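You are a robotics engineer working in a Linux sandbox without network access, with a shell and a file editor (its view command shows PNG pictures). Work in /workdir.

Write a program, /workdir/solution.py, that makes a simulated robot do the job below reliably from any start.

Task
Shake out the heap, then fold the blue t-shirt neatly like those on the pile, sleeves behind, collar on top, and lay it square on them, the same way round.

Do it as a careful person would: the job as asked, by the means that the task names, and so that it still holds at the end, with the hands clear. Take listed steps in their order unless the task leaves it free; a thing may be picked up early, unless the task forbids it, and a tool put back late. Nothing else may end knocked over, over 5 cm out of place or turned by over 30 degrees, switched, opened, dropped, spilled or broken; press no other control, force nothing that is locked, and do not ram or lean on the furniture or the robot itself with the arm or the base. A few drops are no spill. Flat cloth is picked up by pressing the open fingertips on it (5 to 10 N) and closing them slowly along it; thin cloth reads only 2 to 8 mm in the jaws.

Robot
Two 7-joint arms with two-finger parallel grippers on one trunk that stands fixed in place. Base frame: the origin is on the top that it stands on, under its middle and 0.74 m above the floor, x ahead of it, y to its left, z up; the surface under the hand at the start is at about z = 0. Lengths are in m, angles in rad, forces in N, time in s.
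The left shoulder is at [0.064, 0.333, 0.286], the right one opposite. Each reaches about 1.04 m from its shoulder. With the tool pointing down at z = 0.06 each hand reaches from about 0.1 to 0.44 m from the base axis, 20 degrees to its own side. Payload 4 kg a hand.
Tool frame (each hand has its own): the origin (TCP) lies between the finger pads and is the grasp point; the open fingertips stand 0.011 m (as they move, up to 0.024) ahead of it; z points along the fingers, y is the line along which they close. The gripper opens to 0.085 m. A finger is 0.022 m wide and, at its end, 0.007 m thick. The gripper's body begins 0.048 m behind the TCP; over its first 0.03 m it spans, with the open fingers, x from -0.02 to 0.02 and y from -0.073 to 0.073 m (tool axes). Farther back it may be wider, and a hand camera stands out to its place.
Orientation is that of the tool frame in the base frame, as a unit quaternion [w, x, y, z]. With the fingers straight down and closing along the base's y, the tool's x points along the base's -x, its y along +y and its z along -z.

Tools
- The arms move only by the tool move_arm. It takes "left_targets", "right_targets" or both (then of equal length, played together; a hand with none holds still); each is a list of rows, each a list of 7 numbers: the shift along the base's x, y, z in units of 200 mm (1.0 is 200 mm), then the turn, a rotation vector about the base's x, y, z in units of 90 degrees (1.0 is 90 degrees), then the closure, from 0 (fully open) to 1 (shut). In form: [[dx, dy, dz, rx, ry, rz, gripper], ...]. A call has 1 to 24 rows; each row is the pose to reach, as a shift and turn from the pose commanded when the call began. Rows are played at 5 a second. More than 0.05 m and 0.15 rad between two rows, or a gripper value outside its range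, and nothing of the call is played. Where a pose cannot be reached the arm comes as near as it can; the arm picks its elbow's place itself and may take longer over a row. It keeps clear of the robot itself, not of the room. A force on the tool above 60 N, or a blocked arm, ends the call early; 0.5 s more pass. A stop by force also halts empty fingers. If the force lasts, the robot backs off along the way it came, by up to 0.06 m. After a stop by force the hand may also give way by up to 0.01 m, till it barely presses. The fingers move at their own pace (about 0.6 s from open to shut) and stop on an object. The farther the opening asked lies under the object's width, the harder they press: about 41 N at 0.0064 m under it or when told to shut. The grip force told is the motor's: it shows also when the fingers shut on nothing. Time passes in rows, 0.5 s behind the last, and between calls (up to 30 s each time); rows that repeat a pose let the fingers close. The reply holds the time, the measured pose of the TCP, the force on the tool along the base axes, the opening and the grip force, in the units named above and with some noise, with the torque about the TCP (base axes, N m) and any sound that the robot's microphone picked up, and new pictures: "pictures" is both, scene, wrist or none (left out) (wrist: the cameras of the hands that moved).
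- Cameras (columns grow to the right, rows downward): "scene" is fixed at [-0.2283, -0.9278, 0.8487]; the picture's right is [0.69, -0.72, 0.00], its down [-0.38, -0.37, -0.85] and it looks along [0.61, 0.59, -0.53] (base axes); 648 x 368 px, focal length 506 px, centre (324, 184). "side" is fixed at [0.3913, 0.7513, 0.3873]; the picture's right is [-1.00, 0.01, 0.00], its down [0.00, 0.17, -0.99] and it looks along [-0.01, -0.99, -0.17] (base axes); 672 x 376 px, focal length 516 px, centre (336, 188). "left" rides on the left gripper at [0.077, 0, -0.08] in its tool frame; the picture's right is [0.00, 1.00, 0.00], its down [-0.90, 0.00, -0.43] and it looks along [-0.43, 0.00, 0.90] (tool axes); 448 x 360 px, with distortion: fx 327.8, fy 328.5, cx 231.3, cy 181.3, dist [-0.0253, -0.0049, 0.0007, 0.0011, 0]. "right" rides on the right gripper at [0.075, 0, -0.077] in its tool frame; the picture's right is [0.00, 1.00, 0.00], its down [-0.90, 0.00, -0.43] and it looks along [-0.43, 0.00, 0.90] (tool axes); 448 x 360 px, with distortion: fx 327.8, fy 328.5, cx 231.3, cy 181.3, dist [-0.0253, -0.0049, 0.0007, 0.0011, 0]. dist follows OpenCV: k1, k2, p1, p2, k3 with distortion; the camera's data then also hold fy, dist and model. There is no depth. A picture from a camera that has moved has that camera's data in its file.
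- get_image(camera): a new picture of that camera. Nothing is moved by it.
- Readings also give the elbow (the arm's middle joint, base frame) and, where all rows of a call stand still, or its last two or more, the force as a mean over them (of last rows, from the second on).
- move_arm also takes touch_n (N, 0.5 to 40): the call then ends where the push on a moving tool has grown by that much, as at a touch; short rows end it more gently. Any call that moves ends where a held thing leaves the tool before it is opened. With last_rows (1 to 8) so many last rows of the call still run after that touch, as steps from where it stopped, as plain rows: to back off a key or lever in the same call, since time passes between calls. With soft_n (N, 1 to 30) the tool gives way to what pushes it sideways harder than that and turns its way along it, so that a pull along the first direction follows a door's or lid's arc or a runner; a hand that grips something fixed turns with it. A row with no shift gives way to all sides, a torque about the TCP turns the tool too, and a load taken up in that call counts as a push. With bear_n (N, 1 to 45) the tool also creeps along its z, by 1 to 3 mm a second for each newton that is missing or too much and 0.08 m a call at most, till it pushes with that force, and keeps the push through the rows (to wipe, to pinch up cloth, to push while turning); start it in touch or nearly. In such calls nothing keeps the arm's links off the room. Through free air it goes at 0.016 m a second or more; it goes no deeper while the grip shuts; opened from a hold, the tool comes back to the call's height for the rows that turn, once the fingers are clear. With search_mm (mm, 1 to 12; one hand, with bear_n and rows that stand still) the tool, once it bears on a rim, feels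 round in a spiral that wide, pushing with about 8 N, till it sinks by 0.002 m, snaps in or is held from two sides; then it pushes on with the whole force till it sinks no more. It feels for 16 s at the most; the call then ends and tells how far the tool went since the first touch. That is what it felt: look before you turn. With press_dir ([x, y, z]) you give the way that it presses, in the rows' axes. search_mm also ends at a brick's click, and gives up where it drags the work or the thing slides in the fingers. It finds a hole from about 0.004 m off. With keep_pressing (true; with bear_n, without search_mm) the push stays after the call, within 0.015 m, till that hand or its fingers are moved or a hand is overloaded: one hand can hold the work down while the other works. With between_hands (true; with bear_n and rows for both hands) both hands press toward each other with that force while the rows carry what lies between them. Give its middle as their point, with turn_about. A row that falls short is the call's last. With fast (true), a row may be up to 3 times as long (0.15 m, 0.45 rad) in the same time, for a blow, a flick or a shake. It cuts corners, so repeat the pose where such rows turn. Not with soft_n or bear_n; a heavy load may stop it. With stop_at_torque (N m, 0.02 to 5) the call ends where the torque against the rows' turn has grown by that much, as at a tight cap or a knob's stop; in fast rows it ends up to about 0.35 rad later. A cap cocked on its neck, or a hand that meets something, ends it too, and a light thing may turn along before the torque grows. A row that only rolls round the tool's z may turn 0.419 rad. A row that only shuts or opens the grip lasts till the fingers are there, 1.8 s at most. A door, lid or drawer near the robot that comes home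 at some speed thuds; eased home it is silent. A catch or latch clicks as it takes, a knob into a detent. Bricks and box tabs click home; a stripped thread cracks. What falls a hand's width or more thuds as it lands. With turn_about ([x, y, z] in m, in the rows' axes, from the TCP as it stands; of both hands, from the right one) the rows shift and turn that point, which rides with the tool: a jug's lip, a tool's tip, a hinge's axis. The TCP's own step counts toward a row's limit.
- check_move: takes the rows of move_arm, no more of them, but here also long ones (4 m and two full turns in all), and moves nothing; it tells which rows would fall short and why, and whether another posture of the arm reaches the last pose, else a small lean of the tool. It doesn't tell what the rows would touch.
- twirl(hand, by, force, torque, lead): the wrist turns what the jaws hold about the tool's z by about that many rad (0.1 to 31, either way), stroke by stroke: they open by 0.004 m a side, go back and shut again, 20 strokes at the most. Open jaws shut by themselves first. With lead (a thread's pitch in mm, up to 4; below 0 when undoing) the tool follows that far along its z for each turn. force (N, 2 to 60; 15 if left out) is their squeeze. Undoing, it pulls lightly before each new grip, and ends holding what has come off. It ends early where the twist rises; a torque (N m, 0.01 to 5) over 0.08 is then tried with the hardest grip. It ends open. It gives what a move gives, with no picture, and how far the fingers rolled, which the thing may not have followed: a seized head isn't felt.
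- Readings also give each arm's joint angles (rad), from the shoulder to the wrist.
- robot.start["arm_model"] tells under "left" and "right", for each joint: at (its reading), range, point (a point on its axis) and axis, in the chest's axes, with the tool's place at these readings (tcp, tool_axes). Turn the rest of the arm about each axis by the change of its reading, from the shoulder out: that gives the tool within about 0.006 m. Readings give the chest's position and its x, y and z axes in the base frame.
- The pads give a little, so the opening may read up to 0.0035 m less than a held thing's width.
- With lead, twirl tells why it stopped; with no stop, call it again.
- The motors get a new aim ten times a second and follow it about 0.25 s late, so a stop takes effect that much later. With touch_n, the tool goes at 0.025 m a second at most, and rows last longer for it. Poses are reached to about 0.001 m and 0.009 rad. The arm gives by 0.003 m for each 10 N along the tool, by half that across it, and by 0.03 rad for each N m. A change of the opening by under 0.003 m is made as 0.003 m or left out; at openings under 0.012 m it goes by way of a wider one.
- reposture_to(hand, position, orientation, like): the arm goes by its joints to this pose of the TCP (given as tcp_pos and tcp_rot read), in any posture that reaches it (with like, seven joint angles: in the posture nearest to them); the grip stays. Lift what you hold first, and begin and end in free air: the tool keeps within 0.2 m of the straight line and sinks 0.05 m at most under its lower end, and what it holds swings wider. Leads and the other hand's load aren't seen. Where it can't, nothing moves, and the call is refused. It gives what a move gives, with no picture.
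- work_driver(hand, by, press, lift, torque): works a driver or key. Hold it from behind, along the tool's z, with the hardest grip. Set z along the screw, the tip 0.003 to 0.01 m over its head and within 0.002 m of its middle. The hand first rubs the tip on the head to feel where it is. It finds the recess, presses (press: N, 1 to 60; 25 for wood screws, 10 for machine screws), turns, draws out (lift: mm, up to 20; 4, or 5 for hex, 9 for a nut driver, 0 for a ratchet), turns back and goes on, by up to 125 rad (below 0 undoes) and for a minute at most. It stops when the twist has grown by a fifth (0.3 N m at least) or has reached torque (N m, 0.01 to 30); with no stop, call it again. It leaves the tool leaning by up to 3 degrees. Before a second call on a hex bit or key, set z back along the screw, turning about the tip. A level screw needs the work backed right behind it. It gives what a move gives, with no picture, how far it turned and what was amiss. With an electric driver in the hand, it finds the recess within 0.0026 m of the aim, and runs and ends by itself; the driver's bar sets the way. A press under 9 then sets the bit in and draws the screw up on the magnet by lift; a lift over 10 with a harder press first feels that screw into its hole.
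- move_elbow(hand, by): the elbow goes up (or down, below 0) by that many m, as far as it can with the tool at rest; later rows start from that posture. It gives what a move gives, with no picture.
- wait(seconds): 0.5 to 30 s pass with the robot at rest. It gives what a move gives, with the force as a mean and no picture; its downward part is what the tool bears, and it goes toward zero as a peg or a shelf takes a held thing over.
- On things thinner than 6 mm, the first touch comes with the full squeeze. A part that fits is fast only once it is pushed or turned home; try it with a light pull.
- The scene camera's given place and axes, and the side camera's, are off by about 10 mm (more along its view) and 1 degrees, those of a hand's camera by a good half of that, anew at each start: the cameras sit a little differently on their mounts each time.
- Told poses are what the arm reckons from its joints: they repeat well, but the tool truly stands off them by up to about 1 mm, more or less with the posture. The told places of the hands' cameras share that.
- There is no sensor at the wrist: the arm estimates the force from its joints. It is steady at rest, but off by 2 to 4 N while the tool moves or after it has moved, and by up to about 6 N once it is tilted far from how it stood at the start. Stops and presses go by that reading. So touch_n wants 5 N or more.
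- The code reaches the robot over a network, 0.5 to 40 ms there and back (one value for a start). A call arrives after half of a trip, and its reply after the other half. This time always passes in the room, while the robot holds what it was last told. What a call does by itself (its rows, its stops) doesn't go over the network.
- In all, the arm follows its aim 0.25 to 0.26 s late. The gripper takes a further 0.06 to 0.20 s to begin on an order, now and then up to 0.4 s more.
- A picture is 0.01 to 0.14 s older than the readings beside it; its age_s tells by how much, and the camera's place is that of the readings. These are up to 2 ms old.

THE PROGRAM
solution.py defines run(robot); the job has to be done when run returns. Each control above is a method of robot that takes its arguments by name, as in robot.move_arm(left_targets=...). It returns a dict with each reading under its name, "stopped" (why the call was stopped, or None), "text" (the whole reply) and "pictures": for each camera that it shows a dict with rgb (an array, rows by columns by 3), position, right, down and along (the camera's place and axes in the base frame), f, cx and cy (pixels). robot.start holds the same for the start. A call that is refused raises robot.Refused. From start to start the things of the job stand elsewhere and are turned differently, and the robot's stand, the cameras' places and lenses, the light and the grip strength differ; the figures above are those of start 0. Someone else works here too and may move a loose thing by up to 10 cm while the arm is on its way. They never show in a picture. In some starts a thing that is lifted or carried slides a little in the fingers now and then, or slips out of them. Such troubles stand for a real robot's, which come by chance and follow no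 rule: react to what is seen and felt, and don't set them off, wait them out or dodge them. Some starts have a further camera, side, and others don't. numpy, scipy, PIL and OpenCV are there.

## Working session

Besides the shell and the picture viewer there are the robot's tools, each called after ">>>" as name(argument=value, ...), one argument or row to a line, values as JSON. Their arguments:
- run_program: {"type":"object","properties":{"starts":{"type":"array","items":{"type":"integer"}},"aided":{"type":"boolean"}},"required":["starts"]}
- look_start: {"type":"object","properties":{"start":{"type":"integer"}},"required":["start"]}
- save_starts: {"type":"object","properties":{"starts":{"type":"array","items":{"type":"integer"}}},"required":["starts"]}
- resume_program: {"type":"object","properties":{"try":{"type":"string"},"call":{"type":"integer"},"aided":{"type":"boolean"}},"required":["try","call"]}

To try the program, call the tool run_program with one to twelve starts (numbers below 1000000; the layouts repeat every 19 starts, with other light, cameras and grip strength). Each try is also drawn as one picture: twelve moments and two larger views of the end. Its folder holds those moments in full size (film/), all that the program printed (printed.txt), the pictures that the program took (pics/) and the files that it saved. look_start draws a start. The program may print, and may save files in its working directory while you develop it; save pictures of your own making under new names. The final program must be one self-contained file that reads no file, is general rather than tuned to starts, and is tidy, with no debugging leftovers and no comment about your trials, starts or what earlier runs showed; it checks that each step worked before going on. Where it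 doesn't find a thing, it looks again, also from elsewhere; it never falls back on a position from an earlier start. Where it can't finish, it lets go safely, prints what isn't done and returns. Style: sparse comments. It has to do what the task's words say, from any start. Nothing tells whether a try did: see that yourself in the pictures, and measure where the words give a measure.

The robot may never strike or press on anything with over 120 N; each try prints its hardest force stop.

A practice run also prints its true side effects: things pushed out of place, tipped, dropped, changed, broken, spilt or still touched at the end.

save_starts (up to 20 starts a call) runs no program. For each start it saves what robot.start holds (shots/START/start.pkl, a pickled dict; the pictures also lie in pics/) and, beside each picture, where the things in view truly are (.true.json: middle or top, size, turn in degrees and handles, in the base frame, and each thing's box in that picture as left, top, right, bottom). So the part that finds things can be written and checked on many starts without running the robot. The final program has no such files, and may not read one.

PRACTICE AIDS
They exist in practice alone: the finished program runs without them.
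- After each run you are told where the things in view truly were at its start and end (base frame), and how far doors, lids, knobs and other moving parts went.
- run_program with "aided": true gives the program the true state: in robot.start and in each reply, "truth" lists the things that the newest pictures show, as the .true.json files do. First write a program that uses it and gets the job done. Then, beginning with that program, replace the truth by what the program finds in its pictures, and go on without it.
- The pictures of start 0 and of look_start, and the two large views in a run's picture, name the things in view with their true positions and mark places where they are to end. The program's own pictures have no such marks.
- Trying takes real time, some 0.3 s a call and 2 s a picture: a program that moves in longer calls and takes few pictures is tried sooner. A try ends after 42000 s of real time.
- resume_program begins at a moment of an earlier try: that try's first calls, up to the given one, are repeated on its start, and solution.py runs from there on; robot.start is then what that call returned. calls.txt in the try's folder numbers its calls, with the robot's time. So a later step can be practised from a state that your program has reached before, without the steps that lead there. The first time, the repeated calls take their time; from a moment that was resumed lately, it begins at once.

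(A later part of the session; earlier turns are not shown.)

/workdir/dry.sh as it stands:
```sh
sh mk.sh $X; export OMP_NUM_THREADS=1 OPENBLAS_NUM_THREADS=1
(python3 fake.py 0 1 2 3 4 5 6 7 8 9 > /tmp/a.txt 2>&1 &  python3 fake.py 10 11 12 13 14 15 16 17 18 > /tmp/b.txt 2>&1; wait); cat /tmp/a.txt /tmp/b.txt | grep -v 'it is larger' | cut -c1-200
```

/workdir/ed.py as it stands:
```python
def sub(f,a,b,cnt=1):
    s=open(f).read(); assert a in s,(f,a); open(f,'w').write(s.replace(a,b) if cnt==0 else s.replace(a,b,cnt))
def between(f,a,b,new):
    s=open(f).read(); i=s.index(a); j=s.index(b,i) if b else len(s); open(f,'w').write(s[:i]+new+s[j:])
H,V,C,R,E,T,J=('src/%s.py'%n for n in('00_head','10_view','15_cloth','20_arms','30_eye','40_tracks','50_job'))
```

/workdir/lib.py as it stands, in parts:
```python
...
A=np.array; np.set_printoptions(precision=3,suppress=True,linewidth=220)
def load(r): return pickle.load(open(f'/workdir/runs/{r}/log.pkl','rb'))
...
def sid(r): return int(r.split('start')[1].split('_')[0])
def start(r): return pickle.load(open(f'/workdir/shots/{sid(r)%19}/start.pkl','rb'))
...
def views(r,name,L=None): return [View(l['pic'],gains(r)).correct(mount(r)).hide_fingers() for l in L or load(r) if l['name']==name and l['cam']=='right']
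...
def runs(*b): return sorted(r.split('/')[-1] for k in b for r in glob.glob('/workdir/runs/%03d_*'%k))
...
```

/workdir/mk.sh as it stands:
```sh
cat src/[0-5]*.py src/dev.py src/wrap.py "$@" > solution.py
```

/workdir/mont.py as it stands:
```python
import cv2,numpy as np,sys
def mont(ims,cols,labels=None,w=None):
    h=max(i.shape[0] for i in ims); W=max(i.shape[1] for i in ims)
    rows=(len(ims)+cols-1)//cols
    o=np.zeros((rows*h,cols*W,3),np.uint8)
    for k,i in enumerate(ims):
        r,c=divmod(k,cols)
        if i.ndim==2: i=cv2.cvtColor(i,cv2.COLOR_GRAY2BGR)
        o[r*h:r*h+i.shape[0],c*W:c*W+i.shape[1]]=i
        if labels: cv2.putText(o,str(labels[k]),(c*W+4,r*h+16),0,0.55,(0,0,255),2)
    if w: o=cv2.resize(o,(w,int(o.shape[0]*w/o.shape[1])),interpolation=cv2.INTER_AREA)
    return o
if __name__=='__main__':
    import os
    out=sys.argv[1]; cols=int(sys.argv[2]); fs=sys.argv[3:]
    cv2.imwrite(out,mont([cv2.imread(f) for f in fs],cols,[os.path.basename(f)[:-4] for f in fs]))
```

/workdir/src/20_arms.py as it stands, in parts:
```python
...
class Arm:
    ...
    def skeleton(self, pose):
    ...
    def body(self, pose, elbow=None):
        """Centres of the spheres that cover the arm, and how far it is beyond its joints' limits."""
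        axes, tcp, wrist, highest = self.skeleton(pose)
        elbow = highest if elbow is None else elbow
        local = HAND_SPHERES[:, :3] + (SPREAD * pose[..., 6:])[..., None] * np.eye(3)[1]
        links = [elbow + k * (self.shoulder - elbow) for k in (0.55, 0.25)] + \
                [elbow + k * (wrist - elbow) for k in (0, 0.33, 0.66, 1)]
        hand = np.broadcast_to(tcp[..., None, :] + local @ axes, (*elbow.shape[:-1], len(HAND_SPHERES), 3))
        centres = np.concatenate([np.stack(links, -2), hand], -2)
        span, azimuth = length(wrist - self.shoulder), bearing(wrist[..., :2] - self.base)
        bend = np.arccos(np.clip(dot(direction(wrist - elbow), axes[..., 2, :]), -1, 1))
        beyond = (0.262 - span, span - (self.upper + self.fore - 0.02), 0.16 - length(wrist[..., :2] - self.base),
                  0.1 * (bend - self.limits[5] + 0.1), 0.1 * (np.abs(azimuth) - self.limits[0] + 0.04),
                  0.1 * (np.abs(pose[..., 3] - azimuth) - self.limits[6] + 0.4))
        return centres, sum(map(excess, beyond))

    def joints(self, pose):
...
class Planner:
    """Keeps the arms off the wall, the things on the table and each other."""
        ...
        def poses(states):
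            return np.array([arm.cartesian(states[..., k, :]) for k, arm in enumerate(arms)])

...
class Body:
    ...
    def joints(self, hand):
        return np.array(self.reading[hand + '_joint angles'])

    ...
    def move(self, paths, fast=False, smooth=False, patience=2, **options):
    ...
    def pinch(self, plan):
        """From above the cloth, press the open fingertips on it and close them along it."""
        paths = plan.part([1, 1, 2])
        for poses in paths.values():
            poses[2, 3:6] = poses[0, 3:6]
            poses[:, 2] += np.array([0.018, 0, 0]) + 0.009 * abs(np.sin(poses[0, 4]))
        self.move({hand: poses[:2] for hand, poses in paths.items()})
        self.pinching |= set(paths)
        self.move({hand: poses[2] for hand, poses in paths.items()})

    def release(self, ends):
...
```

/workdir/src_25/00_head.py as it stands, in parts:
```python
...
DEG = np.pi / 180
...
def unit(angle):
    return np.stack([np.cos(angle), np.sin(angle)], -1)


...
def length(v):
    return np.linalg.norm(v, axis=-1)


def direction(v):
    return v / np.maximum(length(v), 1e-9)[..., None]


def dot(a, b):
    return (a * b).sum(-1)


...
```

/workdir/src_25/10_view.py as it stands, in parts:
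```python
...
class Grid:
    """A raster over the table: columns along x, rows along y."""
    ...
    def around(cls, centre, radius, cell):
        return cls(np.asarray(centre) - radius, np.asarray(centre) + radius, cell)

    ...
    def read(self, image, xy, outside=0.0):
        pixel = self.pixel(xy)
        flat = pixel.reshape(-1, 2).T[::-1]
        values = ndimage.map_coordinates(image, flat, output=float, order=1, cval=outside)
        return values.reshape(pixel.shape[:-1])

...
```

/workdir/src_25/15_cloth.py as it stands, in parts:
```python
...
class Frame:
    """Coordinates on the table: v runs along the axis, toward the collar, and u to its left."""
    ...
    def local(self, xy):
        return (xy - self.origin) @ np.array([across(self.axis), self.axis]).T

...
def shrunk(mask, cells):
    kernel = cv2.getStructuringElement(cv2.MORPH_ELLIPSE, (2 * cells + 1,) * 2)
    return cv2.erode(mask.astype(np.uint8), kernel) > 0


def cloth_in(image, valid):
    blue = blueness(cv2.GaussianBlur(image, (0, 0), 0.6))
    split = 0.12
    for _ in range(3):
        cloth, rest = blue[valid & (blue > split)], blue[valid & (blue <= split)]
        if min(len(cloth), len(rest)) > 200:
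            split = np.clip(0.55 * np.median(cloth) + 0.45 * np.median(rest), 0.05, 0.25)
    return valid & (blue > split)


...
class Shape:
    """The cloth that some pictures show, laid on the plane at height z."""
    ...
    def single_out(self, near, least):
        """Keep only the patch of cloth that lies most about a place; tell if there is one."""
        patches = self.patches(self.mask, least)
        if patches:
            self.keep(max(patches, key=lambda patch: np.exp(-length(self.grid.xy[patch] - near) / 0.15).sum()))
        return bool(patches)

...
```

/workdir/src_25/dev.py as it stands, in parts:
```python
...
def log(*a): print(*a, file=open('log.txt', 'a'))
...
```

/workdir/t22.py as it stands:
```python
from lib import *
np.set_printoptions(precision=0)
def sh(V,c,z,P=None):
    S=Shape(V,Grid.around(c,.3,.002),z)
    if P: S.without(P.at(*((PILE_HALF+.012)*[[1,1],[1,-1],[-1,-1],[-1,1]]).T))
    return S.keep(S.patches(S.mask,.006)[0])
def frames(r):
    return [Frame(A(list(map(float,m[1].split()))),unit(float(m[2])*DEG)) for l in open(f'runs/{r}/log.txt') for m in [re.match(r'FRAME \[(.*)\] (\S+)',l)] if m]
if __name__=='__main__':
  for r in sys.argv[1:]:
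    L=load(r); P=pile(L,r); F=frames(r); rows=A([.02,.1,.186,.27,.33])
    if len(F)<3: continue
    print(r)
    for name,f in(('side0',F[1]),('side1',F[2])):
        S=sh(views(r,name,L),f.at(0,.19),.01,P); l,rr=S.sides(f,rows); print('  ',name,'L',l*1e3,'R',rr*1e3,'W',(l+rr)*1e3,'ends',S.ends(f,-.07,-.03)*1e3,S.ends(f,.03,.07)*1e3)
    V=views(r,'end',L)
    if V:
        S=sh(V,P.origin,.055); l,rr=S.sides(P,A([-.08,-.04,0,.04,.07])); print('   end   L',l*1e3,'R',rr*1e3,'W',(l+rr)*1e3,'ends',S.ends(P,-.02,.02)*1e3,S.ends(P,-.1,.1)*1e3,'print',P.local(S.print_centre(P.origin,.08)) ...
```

```bash
cd /workdir; python3 - <<'EOF'
from ed import *
sub(R,'''        bend = np.arccos(np.clip(dot(direction(wrist - elbow), axes[..., 2, :]), -1, 1))
''','''        fore, side = direction(wrist - elbow), direction(np.cross(wrist - elbow, self.shoulder - elbow))
        bend = np.arccos(np.clip(dot(fore, axes[..., 2, :]), -1, 1))
        # A hand that leans sideways from a nearly straight wrist drives the elbow aside.
        askew = np.abs(dot(side, axes[..., 2, :])) - 1.2 * np.maximum(dot(np.cross(side, fore), axes[..., 2, :]), 0)
''')
sub(R,'''0.1 * (np.abs(pose[..., 3] - azimuth) - self.limits[6] + 0.4))''','''0.1 * (np.abs(pose[..., 3] - azimuth) - self.limits[6] + 0.4), 0.03 * (askew - 0.1))''')
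EOF
cat > t92.py <<'EOF'
from lib import *
a = Planner(start('x_start6')).arms['left']
p = A([0.35, 0.33, 0.2, 0, 0, 0, 0.])
axes, tcp, wrist, elbow = a.skeleton(p); fore, side = direction(wrist - elbow), direction(np.cross(wrist - elbow, a.shoulder - elbow))
print(a.joints(p), dot(np.cross(side, fore), axes[2]))
EOF
python3 t92.py; time sh dry.sh | grep sim; rm -rf /tmp/dryB; cp -r /tmp/dry /tmp/dryB; for k in $(seq 0 18); do for d in A B; do echo $k $d $(grep -h PLACES /tmp/dry$d/$k/log.txt | cut -c16-75) $(grep -h TUCK /tmp/dry$d/$k/log.txt | cut -d'>' -f2); done; done
```

```text
[-0.     0.064  0.     2.087  0.     0.991  0.   ] 0.836668639293396
0 0 sim 207 s cpu 21 {'gap': (0.069, 88), 'rep': 7} ['0.0', '0.5', '0.0', '0.0', '0.2', '0.0', '0.0']
1 1 sim 181 s cpu 15 {'rep': 4, 'gap': (0.009, 81)} ['0.2', '3.9', '0.0', '0.0', '0.0', '0.1', '0.1']
2 2 sim 190 s cpu 16 {'rep': 3, 'gap': (0.029, 124), 'lwall': (0.106, 94)} ['0.6', '0.5', '0.0', '0.0', '0.1', '0.0', '0.0']
3 3 sim 192 s cpu 19 {'rep': 4, 'gap': (0.016, 60)} ['0.0', '0.0', '0.0', '0.1', '1.0', '0.0', '0.0']
4 4 sim 210 s cpu 20 {'rep': 4, 'gap': (0.021, 92), 'lwall': (0.109, 34)} ['0.0', '0.3', '0.0', '0.0', '0.1', '0.0', '0.0']
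5 5 sim 179 s cpu 16 {'rep': 6, 'gap': (0.02, 41), 'lwall': (0.106, 5)} ['0.6', '0.4', '0.0', '0.0', '0.0', '0.2', '0.2']
6 6 sim 335 s cpu 60 {'rep': 32, 'gap': (-0.043, 62), 'rj4': (0.0, 62), 'up': 6} ['0.0', '0.0', '15.7', '3.4', '0.0', '0.0', '0.0', '0.1', '0.0']
7 7 sim 195 s cpu 19 {'rep': 7, 'gap': (0.025, 24), 'lwall': (0.103, 41)} ['0.0', '0.1', '0.0', '0.8', '1.1', '0.0', '0.0']
8 8 sim 179 s cpu 17 {'gap': (0.015, 50), 'rep': 2, 'lwall': (0.106, 84)} ['0.0', '0.1', '0.0', '0.0', '0.1', '0.0', '0.0']
9 9 sim 184 s cpu 16 {'gap': (0.04, 122), 'lwall': (0.109, 24)} ['0.0', '0.3', '0.0', '0.0', '0.1', '0.0', '0.0']
10 10 sim 194 s cpu 16 {'rep': 5, 'gap': (0.022, 89)} ['0.3', '0.5', '0.0', '0.0', '0.1', '0.0', '0.0']
11 11 sim 189 s cpu 16 {'gap': (0.024, 21), 'rep': 6, 'lwall': (0.109, 21)} ['0.0', '0.5', '0.0', '0.0', '0.1', '0.0', '0.0']
12 12 sim 209 s cpu 20 {'rep': 8, 'gap': (0.013, 52), 'lwall': (0.107, 53)} ['0.1', '0.2', '0.0', '0.0', '0.0', '0.0', '1.6']
13 13 sim 199 s cpu 18 {'gap': (0.024, 79), 'lwall': (0.104, 41), 'rep': 5} ['0.0', '0.1', '0.0', '0.0', '0.0', '0.0', '0.6']
14 14 sim 190 s cpu 17 {'gap': (0.036, 82), 'rep': 3, 'lwall': (0.11, 4)} ['0.0', '0.4', '0.0', '0.0', '0.1', '0.0', '0.0']
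15 15 sim 227 s cpu 24 {'gap': (0.033, 62), 'rep': 11, 'up': 1} ['0.1', '0.1', '0.0', '0.8', '0.5', '0.0', '0.0']
16 16 sim 192 s cpu 18 {'rep': 4, 'gap': (0.019, 85), 'lwall': (0.108, 20)} ['0.0', '0.5', '0.0', '0.0', '0.1', '0.0', '0.0']
17 17 sim 207 s cpu 17 {'rep': 8, 'gap': (0.016, 41)} ['0.1', '0.5', '0.0', '0.0', '0.2', '0.0', '0.0']
18 18 sim 219 s cpu 23 {'gap': (0.02, 53), 'rep': 10} ['0.0', '0.3', '0.0', '0.0', '10.0', '0.0', '0.0']
0 A [-15. 10.] [('12.3', '[ 0.183 -0.036] 30.0'), ('13.1', '[0. [[14, 22, 25, 25, 25], [35, 43, 46, 46, 46]] strain 0.2 -
0 B [-15. 10.] [('12.3', '[ 0.183 -0.036] 30.0'), ('13.1', '[0. [[14, 22, 25, 25, 25], [35, 43, 46, 46, 46]] strain 0.2 -
1 A [-15. 10.] [('17.7', '[ 0.356 -0.106] 120.0'), ('23.9', '[ [[16, 24, 24, 24, 24], [15, 22, 23, 23, 23]] strain 0.0 -
1 B [-15. 10.] [('17.7', '[ 0.356 -0.106] 120.0'), ('23.9', '[ [[15, 23, 23, 23, 23], [15, 23, 23, 23, 23]] strain 0.0 -
2 A [-15. 10.] [('15.4', '[ 0.124 -0.196] 45.0'), ('17.2', '[ 0 [[12, 20, 20, 20, 20], [18, 26, 26, 26, 26]] strain 0.1 -
2 B [-15. 10.] [('15.6', '[ 0.124 -0.196] 45.0'), ('17.2', '[ 0 [[12, 20, 20, 20, 20], [18, 26, 26, 26, 26]] strain 0.1 -
3 A [10. 10.] [('16.0', '[0.134 0.04 ] 15.0'), ('16.2', '[0.158 [[6, 14, 15, 15, 15], [24, 32, 33, 33, 33]] strain 0.2 -
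3 B [10. 10.] [('16.0', '[0.134 0.04 ] 15.0'), ('16.2', '[0.158 [[6, 14, 15, 15, 15], [24, 32, 32, 32, 32]] strain 1.0 -
4 A [-15. 10.] [('14.7', '[ 0.154 -0.196] 45.0'), ('18.6', '[ 0 [[15, 24, 25, 24, 24], [15, 23, 24, 24, 24]] strain 0.1 -
4 B [-15. 10.] [('14.7', '[ 0.154 -0.196] 45.0'), ('18.6', '[ 0 [[15, 24, 25, 24, 24], [15, 23, 24, 24, 24]] strain 0.1 -
5 A [-15. 10.] [('19.8', '[ 0.386 -0.137] 120.0'), ('21.1', '[ [[15, 23, 23, 23, 23], [15, 23, 23, 23, 23]] strain 0.0 -
5 B [-15. 10.] [('19.8', '[ 0.386 -0.137] 120.0'), ('21.1', '[ [[15, 23, 23, 23, 23], [15, 23, 23, 23, 23]] strain 0.0 -
6 A 0.0 [('23.2', '[0.23 0.162] -90.0'), ('24.3', '[ 0.23 -0.1
6 B 0.0 [('23.6', '[0.23 0.162] -90.0'), ('24.7', '[ 0.23 -0.1
7 A [10. 20.] [('9.0', '[ 0.134 -0.04 ] -15.0'), ('9.7', '[ 0.18 [[37, 45, 45, 45, 45], [10, 18, 17, 18, 18]] strain 0.9 -
7 B [10. 20.] [('9.0', '[ 0.134 -0.04 ] -15.0'), ('9.7', '[ 0.18 [[21, 29, 43, 43, 43], [9, 17, 30, 30, 30]] strain 1.1 -
8 A [-15. 10.] [('17.2', '[0.183 0.036] -30.0'), ('18.2', '[ 0. [[15, 23, 23, 23, 23], [16, 24, 24, 24, 24]] strain 0.1 -
8 B [-15. 10.] [('17.2', '[0.183 0.036] -30.0'), ('18.2', '[ 0. [[15, 23, 23, 23, 23], [16, 24, 24, 24, 24]] strain 0.1 -
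9 A [10. 10.] [('15.8', '[ 0.154 -0.196] 45.0'), ('18.8', '[ 0.3 [[15, 23, 23, 23, 23], [15, 23, 23, 23, 23]] strain 0.1 -
9 B [10. 10.] [('15.8', '[ 0.154 -0.196] 45.0'), ('18.8', '[ 0.3 [[15, 23, 23, 23, 23], [15, 23, 23, 23, 23]] strain 0.1 -
10 A [10. 10.] [('18.5', '[ 0.124 -0.196] 45.0'), ('20.6', '[ 0.3 [[14, 22, 22, 22, 22], [17, 25, 25, 25, 25]] strain 0.1 -
10 B [10. 10.] [('18.6', '[ 0.124 -0.196] 45.0'), ('20.6', '[ 0.3 [[14, 22, 22, 22, 22], [17, 25, 25, 25, 25]] strain 0.1 -
11 A [-15. 10.] [('10.7', '[ 0.124 -0.196] 45.0'), ('15.3', '[ 0 [[12, 20, 20, 20, 20], [18, 26, 26, 26, 26]] strain 0.1 -
11 B [-15. 10.] [('10.8', '[ 0.124 -0.196] 45.0'), ('15.3', '[ 0 [[12, 20, 20, 20, 20], [18, 26, 26, 26, 26]] strain 0.1 -
12 A [10. 20.] [('11.7', '[ 0.386 -0.137] 120.0'), ('12.0', '[ 0. [[30, 38, 39, 38, 38], [18, 26, 25, 25, 26]] strain 0.0 -
12 B [10. 20.] [('11.7', '[ 0.386 -0.137] 120.0'), ('12.0', '[ 0. [[30, 38, 39, 38, 38], [18, 26, 25, 25, 26]] strain 0.0 -
13 A [10. 20.] [('9.7', '[ 0.386 -0.137] 120.0'), ('10.0', '[ 0.3 [[30, 38, 38, 38, 38], [18, 26, 26, 26, 26]] strain 0.0 -
13 B [10. 20.] [('9.7', '[ 0.386 -0.137] 120.0'), ('10.0', '[ 0.3 [[30, 38, 38, 38, 38], [18, 26, 26, 26, 26]] strain 0.0 -
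14 A [-15. 10.] [('11.1', '[ 0.154 -0.196] 45.0'), ('16.0', '[ 0 [[16, 23, 23, 23, 23], [15, 23, 23, 23, 23]] strain 0.1 -
14 B [-15. 10.] [('11.2', '[ 0.154 -0.196] 45.0'), ('16.0', '[ 0 [[15, 23, 23, 23, 23], [15, 23, 23, 23, 23]] strain 0.1 -
15 A [10. 30.] [('9.3', '[ 0.134 -0.01 ] -15.0'), ('9.5', '[0.158 [[31, 39, 59, 59, 59], [10, 18, 38, 38, 38]] strain 0.4 -
15 B [10. 30.] [('10.3', '[0.134 0.01 ] 15.0'), ('10.4', '[ 0.134 [[10, 25, 59, 59, 59], [20, 28, 68, 67, 64]] strain 0.5 -
16 A [-15. 10.] [('12.9', '[ 0.154 -0.196] 45.0'), ('18.3', '[ 0 [[16, 24, 24, 24, 24], [15, 23, 23, 23, 23]] strain 0.1 -
16 B [-15. 10.] [('12.9', '[ 0.154 -0.196] 45.0'), ('18.3', '[ 0 [[16, 24, 24, 24, 24], [15, 23, 23, 23, 23]] strain 0.1 -
17 A [10. 20.] [('8.3', '[ 0.386 -0.137] 120.0'), ('11.5', '[ 0.1 [[21, 29, 29, 29, 29], [10, 18, 18, 18, 18]] strain 0.2 -
17 B [10. 20.] [('8.3', '[ 0.386 -0.137] 120.0'), ('12.5', '[ 0.1 [[21, 29, 29, 29, 29], [10, 18, 18, 18, 18]] strain 0.2 -
18 A [-40. 10.] [('16.1', '[0.183 0.036] -30.0'), ('16.3', '[ 0. [[25, 32, 32, 32, 32], [24, 32, 32, 32, 32]] strain 0.1 -
18 B [-40. 10.] [('16.3', '[0.183 0.036] -30.0'), ('16.5', '[ 0. [[26, 33, 33, 33, 32], [22, 30, 30, 30, 30]] strain 10.0 -
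real	3m40.490s
user	6m19.845s
sys	0m5.971s
```

```bash
cd /workdir; python3 - <<'EOF'
from ed import *
sub(R,'''        fore, side = direction(wrist - elbow), direction(np.cross(wrist - elbow, self.shoulder - elbow))
        bend = np.arccos(np.clip(dot(fore, axes[..., 2, :]), -1, 1))
        # A hand that leans sideways from a nearly straight wrist drives the elbow aside.
        askew = np.abs(dot(side, axes[..., 2, :])) - 1.2 * np.maximum(dot(np.cross(side, fore), axes[..., 2, :]), 0)
''','''        bend = np.arccos(np.clip(dot(direction(wrist - elbow), axes[..., 2, :]), -1, 1))
''')
sub(R,''' + 0.4), 0.03 * (askew - 0.1))''',''' + 0.4))''')
sub(R,'''        self.move({hand: poses[2] for hand, poses in paths.items()})
''','''        for _ in range(3):
            self.move({hand: poses[2] for hand, poses in paths.items()})
            if max(map(self.width, paths)) < 0.016:
                break
''')
EOF
cat t70.py; cat src/10_view.py | sed -n 1,142p
```

```text
from lib import *
from t22 import sh
np.set_printoptions(precision=0)
ims=[];lab=[]
for r in sys.argv[1:]:
    L=load(r); txt=open(f'runs/{r}/log.txt').read()
    for name in ('end','end_2','end_3'):
        V=views(r,name,L)[-2:]
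        if not V: continue
        m=[re.match(r'PILE cpu \S+ \[(.*?)\] (\S+)',l) for l in txt.split('ACTION '+name+'\n')[1].split('\n') if l.startswith('PILE')][0]
        P=Frame(A(list(map(float,m[1].split()))),unit(float(m[2])*DEG))
        T=[t for l in L if l['name']==name for t in l['truth'] or [] if t['name']=='blue t-shirt']
        f=lambda q:(P.local(A(q)[...,:2])*1000).round().astype(int).tolist()
        try: S=sh(V,P.origin,.06)
        except Exception: continue
        l,rr=S.sides(P,A([-.08,-.04,0,.04,.07])); lg=S.print_centre(P.origin,.08); q=P.local(S.points)
        lo,l2,h2,hi=np.percentile(q,[.05,2,98,99.95],axis=0)*1e3; rect=cv2.minAreaRect(q.astype('f4'))
        print(r[9:],'%2d'%(sid(r)%19),name[3:],'size',hi-lo,'lo',lo,'hi',hi,'W',(l+rr)*1e3,'fill %.2f'%(len(q)*4/np.prod(hi-lo)),'turn %.1f'%((rect[2]+45)%90-45),'print',f(lg) if lg is not None else None,*(('neck',f(T[-1]['neck']),'box',f(T[-1]['corners']),T[-1]['top_z']) if T else ()))
        M=A([-across(P.axis),P.axis]); g=Grid((-.15,-.15),(.15,.15),.001); g.xy=P.origin+g.xy@M
        im,ok=V[0].from_above(g,.06); im=np.ascontiguousarray(np.clip(im,0,255).astype('u1')[::-1,:,::-1])
        cv2.rectangle(im,(60,50),(240,250),(0,255,255),1); ims.append(im); lab.append(r[9:]+name[3:]+' L%d'%(sid(r)%19))
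cv2.imwrite('v/a.png',mont(ims,5,lab))
# ---------------------------------------------------------------- pictures

class Grid:
    """A raster over the table: columns along x, rows along y."""

    def __init__(self, low, high, cell):
        self.low, self.cell = np.asarray(low, float), cell
        self.shape = tuple(np.ceil((np.asarray(high) - low) / cell).astype(int)[::-1])
        rows, columns = np.indices(self.shape)
        self.xy = self.low + cell * np.stack([columns, rows], -1)

    @classmethod
    def around(cls, centre, radius, cell):
        return cls(np.asarray(centre) - radius, np.asarray(centre) + radius, cell)

    def pixel(self, xy):
        return (np.asarray(xy) - self.low) / self.cell

    def place(self, pixel):
        return self.low + self.cell * np.asarray(pixel, float)

    def read(self, image, xy, outside=0.0):
        pixel = self.pixel(xy)
        flat = pixel.reshape(-1, 2).T[::-1]
        values = ndimage.map_coordinates(image, flat, output=float, order=1, cval=outside)
        return values.reshape(pixel.shape[:-1])

    def fill(self, *polygons):
        image = np.zeros(self.shape, np.uint8)
        for polygon in polygons:
            cv2.fillPoly(image, [np.round(self.pixel(polygon) * 8).astype(np.int32)], 1, shift=3)
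        return image > 0

    def distance(self, mask):
        """Signed distance to the mask in metres, negative inside it."""
        outer, inner = (cv2.distanceTransform(m.astype(np.uint8), cv2.DIST_L2, 5) for m in (~mask, mask))
        return np.clip((outer - inner + np.where(mask, 0.5, -0.5)) * self.cell, -1, 1)


def blueness(rgb):
    return (0.5 * (rgb[..., 1] + rgb[..., 2]) - rgb[..., 0]) / (rgb.max(-1) + 12.0)


def white_balance(picture):
    """Gains that take a camera's colour cast out: the least blue of what it sees is the beige table."""
    rgb = cv2.GaussianBlur(np.asarray(picture['rgb']), (0, 0), 2).reshape(-1, 3).astype(float)
    level = rgb.max(-1)
    rgb = rgb[(level >= 0.5 * np.percentile(level, 75)) & (level <= max(250, np.percentile(level, 30)))]
    ranked = rgb[blueness(rgb).argsort()]
    table = np.median(ranked[len(rgb) // 10:4 * len(rgb) // 10], axis=0) + 1
    return np.array([1.06, 1.0, 0.88]) * table[1] / table


class View:
    """A picture with its camera."""

    def __init__(self, picture, gains=1.0):
        self.rgb = (np.asarray(picture['rgb']) * gains).astype(np.float32)
        self.told = (np.array(picture['position'], float),
                     np.array([picture[k] for k in ('right', 'down', 'along')], float))
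        self.position, self.axes = self.told
        self.focal = np.array([picture['f'], picture.get('fy', picture['f'])])
        self.centre = np.array([picture['cx'], picture['cy']])
        self.dist = np.array(picture.get('dist', np.zeros(5)), float)
        self.clear = np.ones(self.rgb.shape[:2], np.uint8)

    def correct(self, mount):
        """Apply a shift and turn of the camera on its mount."""
        position, axes = self.told
        self.position = position + mount[:3] @ axes
        self.axes = Rotation.from_rotvec(mount[3:6]).as_matrix() @ axes
        return self

    def project(self, points):
        local = (points - self.position) @ self.axes.T
        depth = np.maximum(local[..., 2], 1e-3)
        x, y = np.clip(local[..., 0] / depth, -1.5, 1.5), np.clip(local[..., 1] / depth, -1.5, 1.5)
        k1, k2, p1, p2, k3 = self.dist
        r2 = x * x + y * y
        scale = 1 + r2 * (k1 + r2 * (k2 + r2 * k3))
        bent = np.stack([x * scale + 2 * p1 * x * y + p2 * (r2 + 2 * x * x),
                         y * scale + p1 * (r2 + 2 * y * y) + 2 * p2 * x * y], -1)
        return np.where(local[..., 2:] > 0.01, bent * self.focal + self.centre, -1e3)

    def rays(self, pixels):
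        flat = ((np.asarray(pixels, float) - self.centre) / self.focal).reshape(-1, 1, 2)
        ideal = cv2.undistortPoints(flat, np.eye(3), self.dist).reshape(np.shape(pixels))
        return direction(at_height(ideal, 1.0) @ self.axes)

    def hide_fingers(self):
        """Mask the dark fingers that reach in from the lower edge."""
        rgb = cv2.GaussianBlur(self.rgb, (0, 0), 1)
        level = np.percentile(rgb.max(-1), 75)
        dark = (rgb.max(-1) < 0.5 * level) & (rgb[..., 2] - rgb[..., 0] < 0.25 * rgb[..., 2] + 3)
        height, width = dark.shape
        dark[:int(0.55 * height)] = False
        for half in (slice(0, width // 2), slice(width // 2, width)):
            labels, _ = ndimage.label(cv2.morphologyEx(dark[:, half].astype(np.uint8), cv2.MORPH_OPEN,
                                                       np.ones((5, 5))))
            finger = np.isin(labels, labels[-1][labels[-1] > 0])
            if finger.any():
                hull = cv2.convexHull(np.argwhere(finger)[:, ::-1] + [half.start, 0])
                cv2.fillPoly(self.clear, [hull], 0)
        self.clear = cv2.erode(self.clear, np.ones((13, 13)))
        return self

    def hide_spheres(self, centres, radii):
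        rays, offsets = self.rays(np.indices(self.clear.shape[::-1]).T), centres - self.position
        cosines = np.sqrt(np.maximum(1 - (radii / length(offsets)) ** 2, 0))
        self.clear[(rays @ direction(offsets).T > cosines).any(-1)] = 0
        return self

    def from_above(self, grid, z=0.0):
        """The picture laid on the plane at height z, and where it is valid."""
        pixels = self.project(at_height(grid.xy, z)).astype(np.float32)
        image = cv2.remap(self.rgb, pixels, None, cv2.INTER_CUBIC, borderMode=cv2.BORDER_REPLICATE)
        return np.maximum(image, 0), cv2.remap(self.clear, pixels, None, cv2.INTER_NEAREST) > 0


def find_wall(views, bases):
    """The wall as (normal, offset): the longest dark line in the table's plane."""
    grid = Grid((-0.5, -1.0), (1.1, 1.0), 0.003)
    angles = np.arange(0, 360, 0.5) * DEG
    votes = np.zeros((len(angles), 400))
    for view in views:
        image, valid = view.from_above(grid)
        shade = np.log(image.mean(-1) + 5)
        depth = cv2.morphologyEx(cv2.GaussianBlur(shade, (0, 0), 0.7), cv2.MORPH_BLACKHAT, np.ones((7, 7)))
        usable = cv2.erode((valid & (blueness(image) < 0.15)).astype(np.uint8), np.ones((7, 7))) > 0
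        line = usable & (depth > 0.06)
        weights, points = np.minimum(depth[line], 0.3), grid.xy[line]
        for k, normal in enumerate(unit(angles)):
            bins = np.clip(np.round(points @ normal / grid.cell).astype(int), 0, 399)
            votes[k] += np.bincount(bins, weights, 400)
    votes[:, [0, -1]] = 0
    votes = ndimage.gaussian_filter1d(votes, 2, axis=1)
    offsets = np.arange(400) * grid.cell
    votes[offsets < (unit(angles) @ bases.T).max(1, keepdims=True) + 0.06] = 0
    k, j = np.unravel_index(votes.argmax(), votes.shape)
    return (unit(angles[k]), offsets[j]) if votes[k, j] > 5 else None
```

```bash
cd /workdir; cat > t93.py <<'EOF'
from lib import *
ims=[];lab=[]
def info(V, P, z):
    S = Shape(V, Grid.around(P.origin, .3, .002), z)
    if not S.single_out(P.origin, .01): return 'none'
    m = S.marks & shrunk(S.mask, 3); q = P.local(S.grid.xy[m]); q = q[length(q - [0, -.012]) < .06]
    if not len(q): return 'no marks'
    each = []
    for v in V:
        T = Shape([v], S.grid, z); w = P.local(S.grid.xy[T.marks & shrunk(S.mask, 3)]); each.append(int((length(w - [0, -.012]) < .06).sum() * 4))
    return 'area %4d %s ext %s med %s' % (len(q) * 4, each, (np.percentile(q, [1, 99], axis=0).T.ravel() * 1e3).round().astype(int).tolist(), (np.median(q, 0) * 1e3).round())
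for r in runs(22, 23, 24, 25):
    try: L=load(r); txt=open(f'runs/{r}/log.txt').read()
    except Exception: continue
    for name in ('end','end_2','end_3'):
        V=views(r,name,L)[-2:]
        if not V: continue
        seg = txt.split('ACTION '+name+'\n')[1]
        m=[re.match(r'PILE cpu \S+ \[(.*?)\] (\S+) (\S+)',l) for l in seg.split('\n') if l.startswith('PILE')]
        fl = [l for l in seg.split('ACTION')[0].split('\n') if l.startswith('FAULTS')]
        if not m or not fl: continue
        m = m[0]; P=Frame(A(list(map(float,m[1].split()))),unit(float(m[2])*DEG)); top = float(m[3])
        print(r, '%2d' % (sid(r) % 19), name[3:].ljust(2), info(V, P, top + .02), '| pile', info(views(r, 'pile', L)[:2], P, top - .005), fl[0][7:60])
EOF
python3 t93.py
```

```text
022_start608  0    area 1396 [1328, 1336] ext [-31, 21, -27, 10] med [ -4. -14.] | pile area 1340 [1336, 1312] ext [-28, 23, -34, 4] med [ -1. -21.] []
022_start610  2    area 1416 [1356, 1380] ext [-31, 21, -24, 14] med [ -4. -11.] | pile area 1352 [1328, 1316] ext [-28, 23, -34, 4] med [ -2. -21.] []
022_start611  3    area 1520 [1388, 1376] ext [-29, 24, -29, 11] med [ -1. -15.] | pile area 1316 [1280, 1280] ext [-28, 22, -33, 4] med [ -2. -20.] []
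022_start615  7    area 1384 [1360, 1360] ext [-22, 31, -25, 12] med [  5. -12.] | pile area 1328 [1308, 1284] ext [-28, 23, -34, 4] med [ -1. -21.] []
022_start617  9    area 1544 [1444, 1452] ext [-30, 24, -24, 16] med [ -1. -10.] | pile area 1328 [1312, 1288] ext [-27, 23, -33, 4] med [ -1. -21.] []
022_start620 12    area 1448 [1344, 1312] ext [-31, 20, -26, 15] med [ -6. -12.] | pile area 1384 [1284, 1296] ext [-29, 23, -34, 5] med [ -2. -21.] []
022_start623 15    area 1488 [1432, 1440] ext [-32, 21, -29, 10] med [ -4. -15.] | pile area 1324 [1324, 1268] ext [-29, 23, -33, 4] med [ -2. -21.] []
022_start626 18    area 1352 [1300, 1300] ext [-27, 22, -34, 6] med [ -1. -19.] | pile area 1300 [1296, 1284] ext [-28, 23, -34, 3] med [ -1. -21.] []
023_start635  8    area 1388 [1364, 1332] ext [-37, 13, -35, 3] med [-11. -22.] | pile area 1312 [1268, 1252] ext [-28, 22, -34, 3] med [ -2. -21.] []
023_start637 10    area 1520 [1444, 1428] ext [-25, 28, -25, 16] med [  3. -10.] | pile area 1368 [1320, 1288] ext [-28, 23, -33, 5] med [ -1. -20.] []
023_start640 13 _2 area 1484 [1404, 1408] ext [-25, 28, -25, 14] med [  3. -12.] | pile area 1336 [1308, 1264] ext [-28, 24, -34, 3] med [ -1. -21.] []
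023_start645 18    area 1404 [1336, 1332] ext [-26, 27, -30, 9] med [  1. -16.] | pile area 1344 [1320, 1284] ext [-28, 23, -34, 4] med [ -1. -21.] []
023_start652  6    area 1692 [1376, 1468] ext [-41, 15, -27, 18] med [-15.  -9.] | pile area 1484 [1304, 1368] ext [-30, 22, -34, 6] med [ -4. -20.] []
023_start664 18    area 1508 [1440, 1444] ext [-22, 31, -29, 12] med [  5. -14.] | pile area 1360 [1296, 1284] ext [-28, 24, -34, 4] med [ -1. -20.] []
023_start671  6    area 1680 [1468, 1396] ext [-41, 14, -27, 15] med [-15. -11.] | pile area 1352 [1288, 1268] ext [-27, 24, -36, 2] med [ -1. -22.] []
023_start683 18    area 1568 [1416, 1420] ext [-24, 29, -36, 4] med [  3. -22.] | pile area 1356 [1276, 1268] ext [-28, 24, -34, 4] med [ -2. -21.] []
024_start703  0    area 1432 [1332, 1372] ext [-30, 19, -34, 6] med [ -3. -20.] | pile area 1320 [1320, 1300] ext [-28, 23, -34, 4] med [ -2. -21.] []
024_start704  1    area 1436 [1396, 1404] ext [-28, 23, -26, 15] med [ -1. -12.] | pile area 1328 [1296, 1280] ext [-29, 22, -34, 4] med [ -2. -21.] []
024_start705  2    area 1516 [1412, 1392] ext [-31, 23, -26, 14] med [ -3. -11.] | pile area 1344 [1292, 1260] ext [-28, 24, -35, 3] med [ -1. -22.] []
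024_start706  3    area 1520 [1336, 1352] ext [-31, 22, -25, 14] med [ -3. -11.] | pile area 1388 [1296, 1308] ext [-28, 24, -34, 4] med [ -1. -21.] []
024_start707  4    area 1476 [1368, 1360] ext [-31, 21, -30, 10] med [ -5. -15.] | pile area 1340 [1292, 1276] ext [-28, 22, -35, 3] med [ -2. -22.] []
024_start708  5    area 1348 [1272, 1280] ext [-31, 18, -26, 12] med [ -4. -12.] | pile area 1336 [1284, 1284] ext [-28, 23, -33, 3] med [ -2. -20.] []
024_start709  6    area 1700 [1436, 1416] ext [-28, 29, -23, 18] med [ 1. -9.] | pile area 1340 [1268, 1336] ext [-28, 22, -34, 3] med [ -2. -21.] []
024_start710  7    area 1556 [1392, 1404] ext [-33, 22, -27, 15] med [ -4. -12.] | pile area 1332 [1268, 1272] ext [-29, 22, -35, 4] med [ -2. -22.] []
024_start711  8    area 1432 [1324, 1300] ext [-25, 26, -33, 6] med [  2. -19.] | pile area 1352 [1312, 1276] ext [-27, 24, -35, 4] med [ -0. -22.] []
024_start712  9    area 1456 [1400, 1408] ext [-24, 29, -24, 14] med [  3. -11.] | pile area 1400 [1356, 1356] ext [-27, 25, -34, 4] med [ -0. -21.] []
025_start766  6    area 1300 [868, 1080] ext [-15, 29, -26, 12] med [  5. -10.] | pile area 1376 [1300, 1364] ext [-29, 24, -33, 4] med [ -2. -21.] []
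025_start785  6    area 1728 [1424, 1288] ext [-26, 30, -26, 15] med [  2. -10.] | pile area 1400 [1288, 1340] ext [-25, 26, -36, 3] med [  1. -22.] []
025_start804  6    area 1836 [1440, 1456] ext [-31, 27, -25, 17] med [-3. -9.] | pile area 1408 [1316, 1372] ext [-28, 24, -35, 3] med [ -1. -22.] []
025_start861  6    area  544 [440, 440] ext [-4, 24, -25, 2] med [  8. -15.] | pile area 1380 [1300, 1376] ext [-28, 25, -35, 3] med [ -0. -22.] ['it is not square']
025_start880  6    area 1512 [1216, 1320] ext [-23, 27, -24, 15] med [ 5. -9.] | pile area 1380 [1308, 1368] ext [-28, 24, -36, 2] med [ -1. -23.] []
025_start899  6    area 1608 [1328, 1348] ext [-38, 14, -30, 13] med [-15. -13.] | pile area 1380 [1292, 1356] ext [-28, 23, -34, 2] med [ -2. -21.] []
025_start918  6    area 1116 [808, 764] ext [-17, 22, -24, 15] med [-1. -9.] | pile area 1504 [1288, 1388] ext [-31, 23, -34, 6] med [ -3. -20.] []
025_start937  6    area 1492 [1152, 1340] ext [-31, 19, -25, 18] med [ -6. -10.] | pile area 1316 [1288, 1244] ext [-26, 25, -34, 4] med [  0. -21.] []
025_start956  6    area 1088 [792, 912] ext [-8, 32, -21, 17] med [14. -8.] | pile area 1360 [1272, 1336] ext [-27, 24, -35, 3] med [ -1. -21.] ['it is larger than those below', 'it reaches over th
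025_start975  6    area 1672 [1412, 1336] ext [-29, 25, -25, 17] med [-3. -9.] | pile area 1356 [1276, 1328] ext [-28, 22, -34, 4] med [ -2. -21.] []
```

```bash
cd /workdir; python3 t70.py 022_start614 022_start633 023_start652 023_start671 023_start690 024_start709 024_start728 024_start747 025_start785 025_start804 025_start880 025_start899 025_start937 025_start975 025_start766 025_start918 025_start956 024_start705 024_start712 2>&1 | cut -c1-260
```

```text
Traceback (most recent call last):
  File "/workdir/t70.py", line 6, in <module>
    L=load(r); txt=open(f'runs/{r}/log.txt').read()
  File "/workdir/lib.py", line 5, in load
    def load(r): return pickle.load(open(f'/workdir/runs/{r}/log.pkl','rb'))
                                    ~~~~^^^^^^^^^^^^^^^^^^^^^^^^^^^^^^^^^^^
FileNotFoundError: [Errno 2] No such file or directory: '/workdir/runs/022_start614/log.pkl'
```

View /workdir/v/a.png

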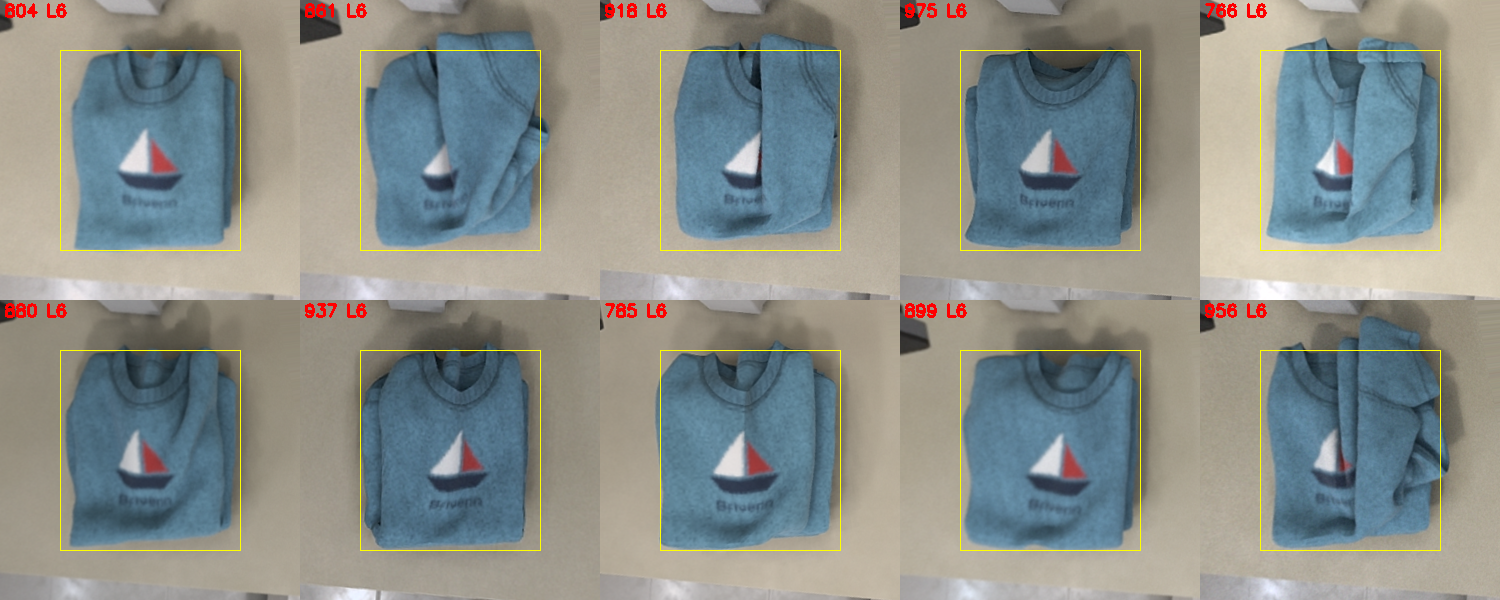

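```bash
cd /workdir; for r in $(ls runs | awk -F start '{n=$2+0; if (n%19==6) print $0}'); do echo $r $(ls runs/$r | tr '\n' ' '); done | cut -c1-120; python3 t70.py 023_start652 023_start671 023_start690 024_start709 024_start728 024_start747  024_start705 024_start712 2>&1 | cut -c1-260
```

```text
002_start6 pics
022_start614 calls.pkl calls.txt film.png log.txt printed.txt solution.py
022_start633 calls.pkl calls.txt film.png log.txt printed.txt solution.py
023_start652 calls.pkl calls.txt film.png log.pkl log.txt printed.txt solution.py
023_start671 calls.pkl calls.txt film.png log.pkl log.txt printed.txt solution.py
023_start690 calls.pkl calls.txt film.png log.txt printed.txt solution.py
024_start709 calls.pkl calls.txt film.png log.pkl log.txt printed.txt solution.py
024_start728 calls.pkl calls.txt film.png log.txt printed.txt solution.py
024_start747 calls.pkl calls.txt film.png log.txt printed.txt solution.py
025_start766 calls.pkl calls.txt film.png log.pkl log.txt printed.txt solution.py
025_start785 calls.pkl calls.txt film.png log.pkl log.txt printed.txt solution.py
025_start804 calls.pkl calls.txt film.png log.pkl log.txt printed.txt solution.py
025_start823 calls.pkl calls.txt film.png log.pkl log.txt printed.txt solution.py
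025_start842 calls.pkl calls.txt film.png log.pkl log.txt printed.txt solution.py
025_start861 calls.pkl calls.txt film.png log.pkl log.txt printed.txt solution.py
025_start880 calls.pkl calls.txt film.png log.pkl log.txt printed.txt solution.py
025_start899 calls.pkl calls.txt film.png log.pkl log.txt printed.txt solution.py
025_start918 calls.pkl calls.txt film.png log.pkl log.txt printed.txt solution.py
025_start937 calls.pkl calls.txt film.png log.pkl log.txt printed.txt solution.py
025_start956 calls.pkl calls.txt film.png log.pkl log.txt printed.txt solution.py
025_start975 calls.pkl calls.txt film.png log.pkl log.txt printed.txt solution.py
652  6  size [176. 193.] lo [-103.  -96.] hi [73. 98.] W [148. 155. 161. 173. 171.] fill 0.85 turn 9.8 print [-15, -9] neck [-32, 94] box [[-109, 76], [64, 98], [76, -81], [-70, -93]] 0.082
671  6  size [175. 191.] lo [-94. -96.] hi [81. 96.] W [151. 153. 163. 171. 173.] fill 0.89 turn 3.4 print [-15, -11] neck [-24, 93] box [[-67, -95], [-97, 85], [79, 93], [77, -84]] 0.084
Traceback (most recent call last):
  File "/workdir/t70.py", line 6, in <module>
    L=load(r); txt=open(f'runs/{r}/log.txt').read()
  File "/workdir/lib.py", line 5, in load
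    def load(r): return pickle.load(open(f'/workdir/runs/{r}/log.pkl','rb'))
                                    ~~~~^^^^^^^^^^^^^^^^^^^^^^^^^^^^^^^^^^^
FileNotFoundError: [Errno 2] No such file or directory: '/workdir/runs/023_start690/log.pkl'
```

```bash
cd /workdir; python3 t70.py 023_start652 023_start671 024_start709 024_start705 024_start712 2>&1 | cut -c1-260; diff <(sed -n '/^def lone_track/,/return track/p' src_23/40_tracks.py) <(sed -n '/^def lone_track/,/return track/p' src/40_tracks.py); sed -n '/^def lone_track/,/return track/p' runs/023_start652/solution.py; sed -n '/^def lone_track/,/return track/p' runs/022_start614/solution.py; cat t74.py
```

```text
652  6  size [176. 193.] lo [-103.  -96.] hi [73. 98.] W [148. 155. 161. 173. 171.] fill 0.85 turn 9.8 print [-15, -9] neck [-32, 94] box [[-109, 76], [64, 98], [76, -81], [-70, -93]] 0.082
671  6  size [175. 191.] lo [-94. -96.] hi [81. 96.] W [151. 153. 163. 171. 173.] fill 0.89 turn 3.4 print [-15, -11] neck [-24, 93] box [[-67, -95], [-97, 85], [79, 93], [77, -84]] 0.084
709  6  size [174. 190.] lo [-81. -93.] hi [93. 96.] W [142. 155. 168. 175. 166.] fill 0.88 turn -2.7 print [1, -8]
705  2  size [166. 197.] lo [ -79. -101.] hi [87. 96.] W [150. 153. 162. 166. 153.] fill 0.91 turn 1.4 print [-4, -7]
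712  9  size [178. 198.] lo [ -92. -102.] hi [86. 95.] W [155. 161. 171. 178. 173.] fill 0.89 turn 2.0 print [3, -6]
3c3
<     closing, high = bearing(frame.axis), top + 0.215
---
>     closing, high = bearing(frame.axis), top + 0.245
5c5
<     way, z = np.array([(0.17, 0.215), (0.17, 0.178), *HALF_LAY[1:]]).T
---
>     way, z = np.array([(0.17, 0.245), (0.17, 0.215), (0.17, 0.178), *HALF_LAY[1:]]).T
9c9
<     held = np.vstack([raised(pinch, np.array([0.06, high]), 0),
---
>     held = np.vstack([raised(pinch, high, 0),
11c11
<                       make_poses(places, top + z, closing + turn, np.outer([0, 0, 4, 9, 10], -DEG * pile.axis))])
---
>                       make_poses(places, top + z, closing + turn, np.outer([0, 0, 0, 4, 9, 10], -DEG * pile.axis))])
def lone_track(frame, pile, top, base):
    """The same for a single hand, which carries the strip round its arm's column."""
    closing, high = bearing(frame.axis), top + 0.215
    pinch = make_poses(frame.at(0, HALFWAY), PRESSED, closing, opening=HALF_PINCH)
    way, z = np.array([(0.17, 0.215), (0.17, 0.178), *HALF_LAY[1:]]).T
    places = pile.at(0 * way, way + FOLD_END)
    first, last = bearing(np.array([pinch[:2], places[0]]) - base)
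    turn, shares = last - first + wrap(bearing(pile.axis) - closing - last + first), np.arange(1, 4) / 4
    held = np.vstack([raised(pinch, np.array([0.06, high]), 0),
                      make_poses(base + 0.22 * unit(first + shares * (last - first)), high, closing + shares * turn),
                      make_poses(places, top + z, closing + turn, np.outer([0, 0, 4, 9, 10], -DEG * pile.axis))])
    return track(pinch, held, raised(held[-1], 0.002, 0.035), hover=0.12)
def lone_track(frame, pile, top, base):
    """The same for a single hand, which carries the strip round its arm's column."""
    closing, high = bearing(frame.axis), top + 0.215
    pinch = make_poses(frame.at(0, HALFWAY), PRESSED, closing, opening=HALF_PINCH)
    way, z = np.array([(0.17, 0.215), (0.17, 0.178), *HALF_LAY[1:]]).T
    places = pile.at(0 * way, way + FOLD_END)
    first, last = bearing(np.array([pinch[:2], places[0]]) - base)
    turn, shares = last - first + wrap(bearing(pile.axis) - closing - last + first), np.arange(1, 4) / 4
    held = np.vstack([raised(pinch, np.array([0.06, high]), 0),
                      make_poses(base + 0.22 * unit(first + shares * (last - first)), high, closing + shares * turn),
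                      make_poses(places, top + z, closing + turn, np.outer([0, 0, 4, 9, 10], -DEG * pile.axis))])
    return track(pinch, held, raised(held[-1], 0.002, 0.035), hover=0.12)
exec(open('lib.py').read())
ims=[];lab=[]
for r in sys.argv[1:]:
    L=load(r); P=logpile(r)
    for l in L:
        if l['name'] in('endup','end_2up') and l['cam'] in('scene','side'):
            v=View(l['pic']); c=v.project(A(l['read']['right_tcp_pos'])-[0,0,.12]); d=length(v.position-A([*P.origin,.1])); h=.17*v.focal[0]/d
            if not(0<c[0]<650 and 0<c[1]<370): continue
            M=A([[190/h,0,190-c[0]*190/h],[0,190/h,190-c[1]*190/h]]); ims.append(cv2.warpAffine(l['pic']['rgb'][...,::-1].copy(),M,(380,380),flags=cv2.INTER_CUBIC)); lab.append(r[9:]+l['name']+l['cam'])
cv2.imwrite('v/a.png',mont(ims,4,lab))
```

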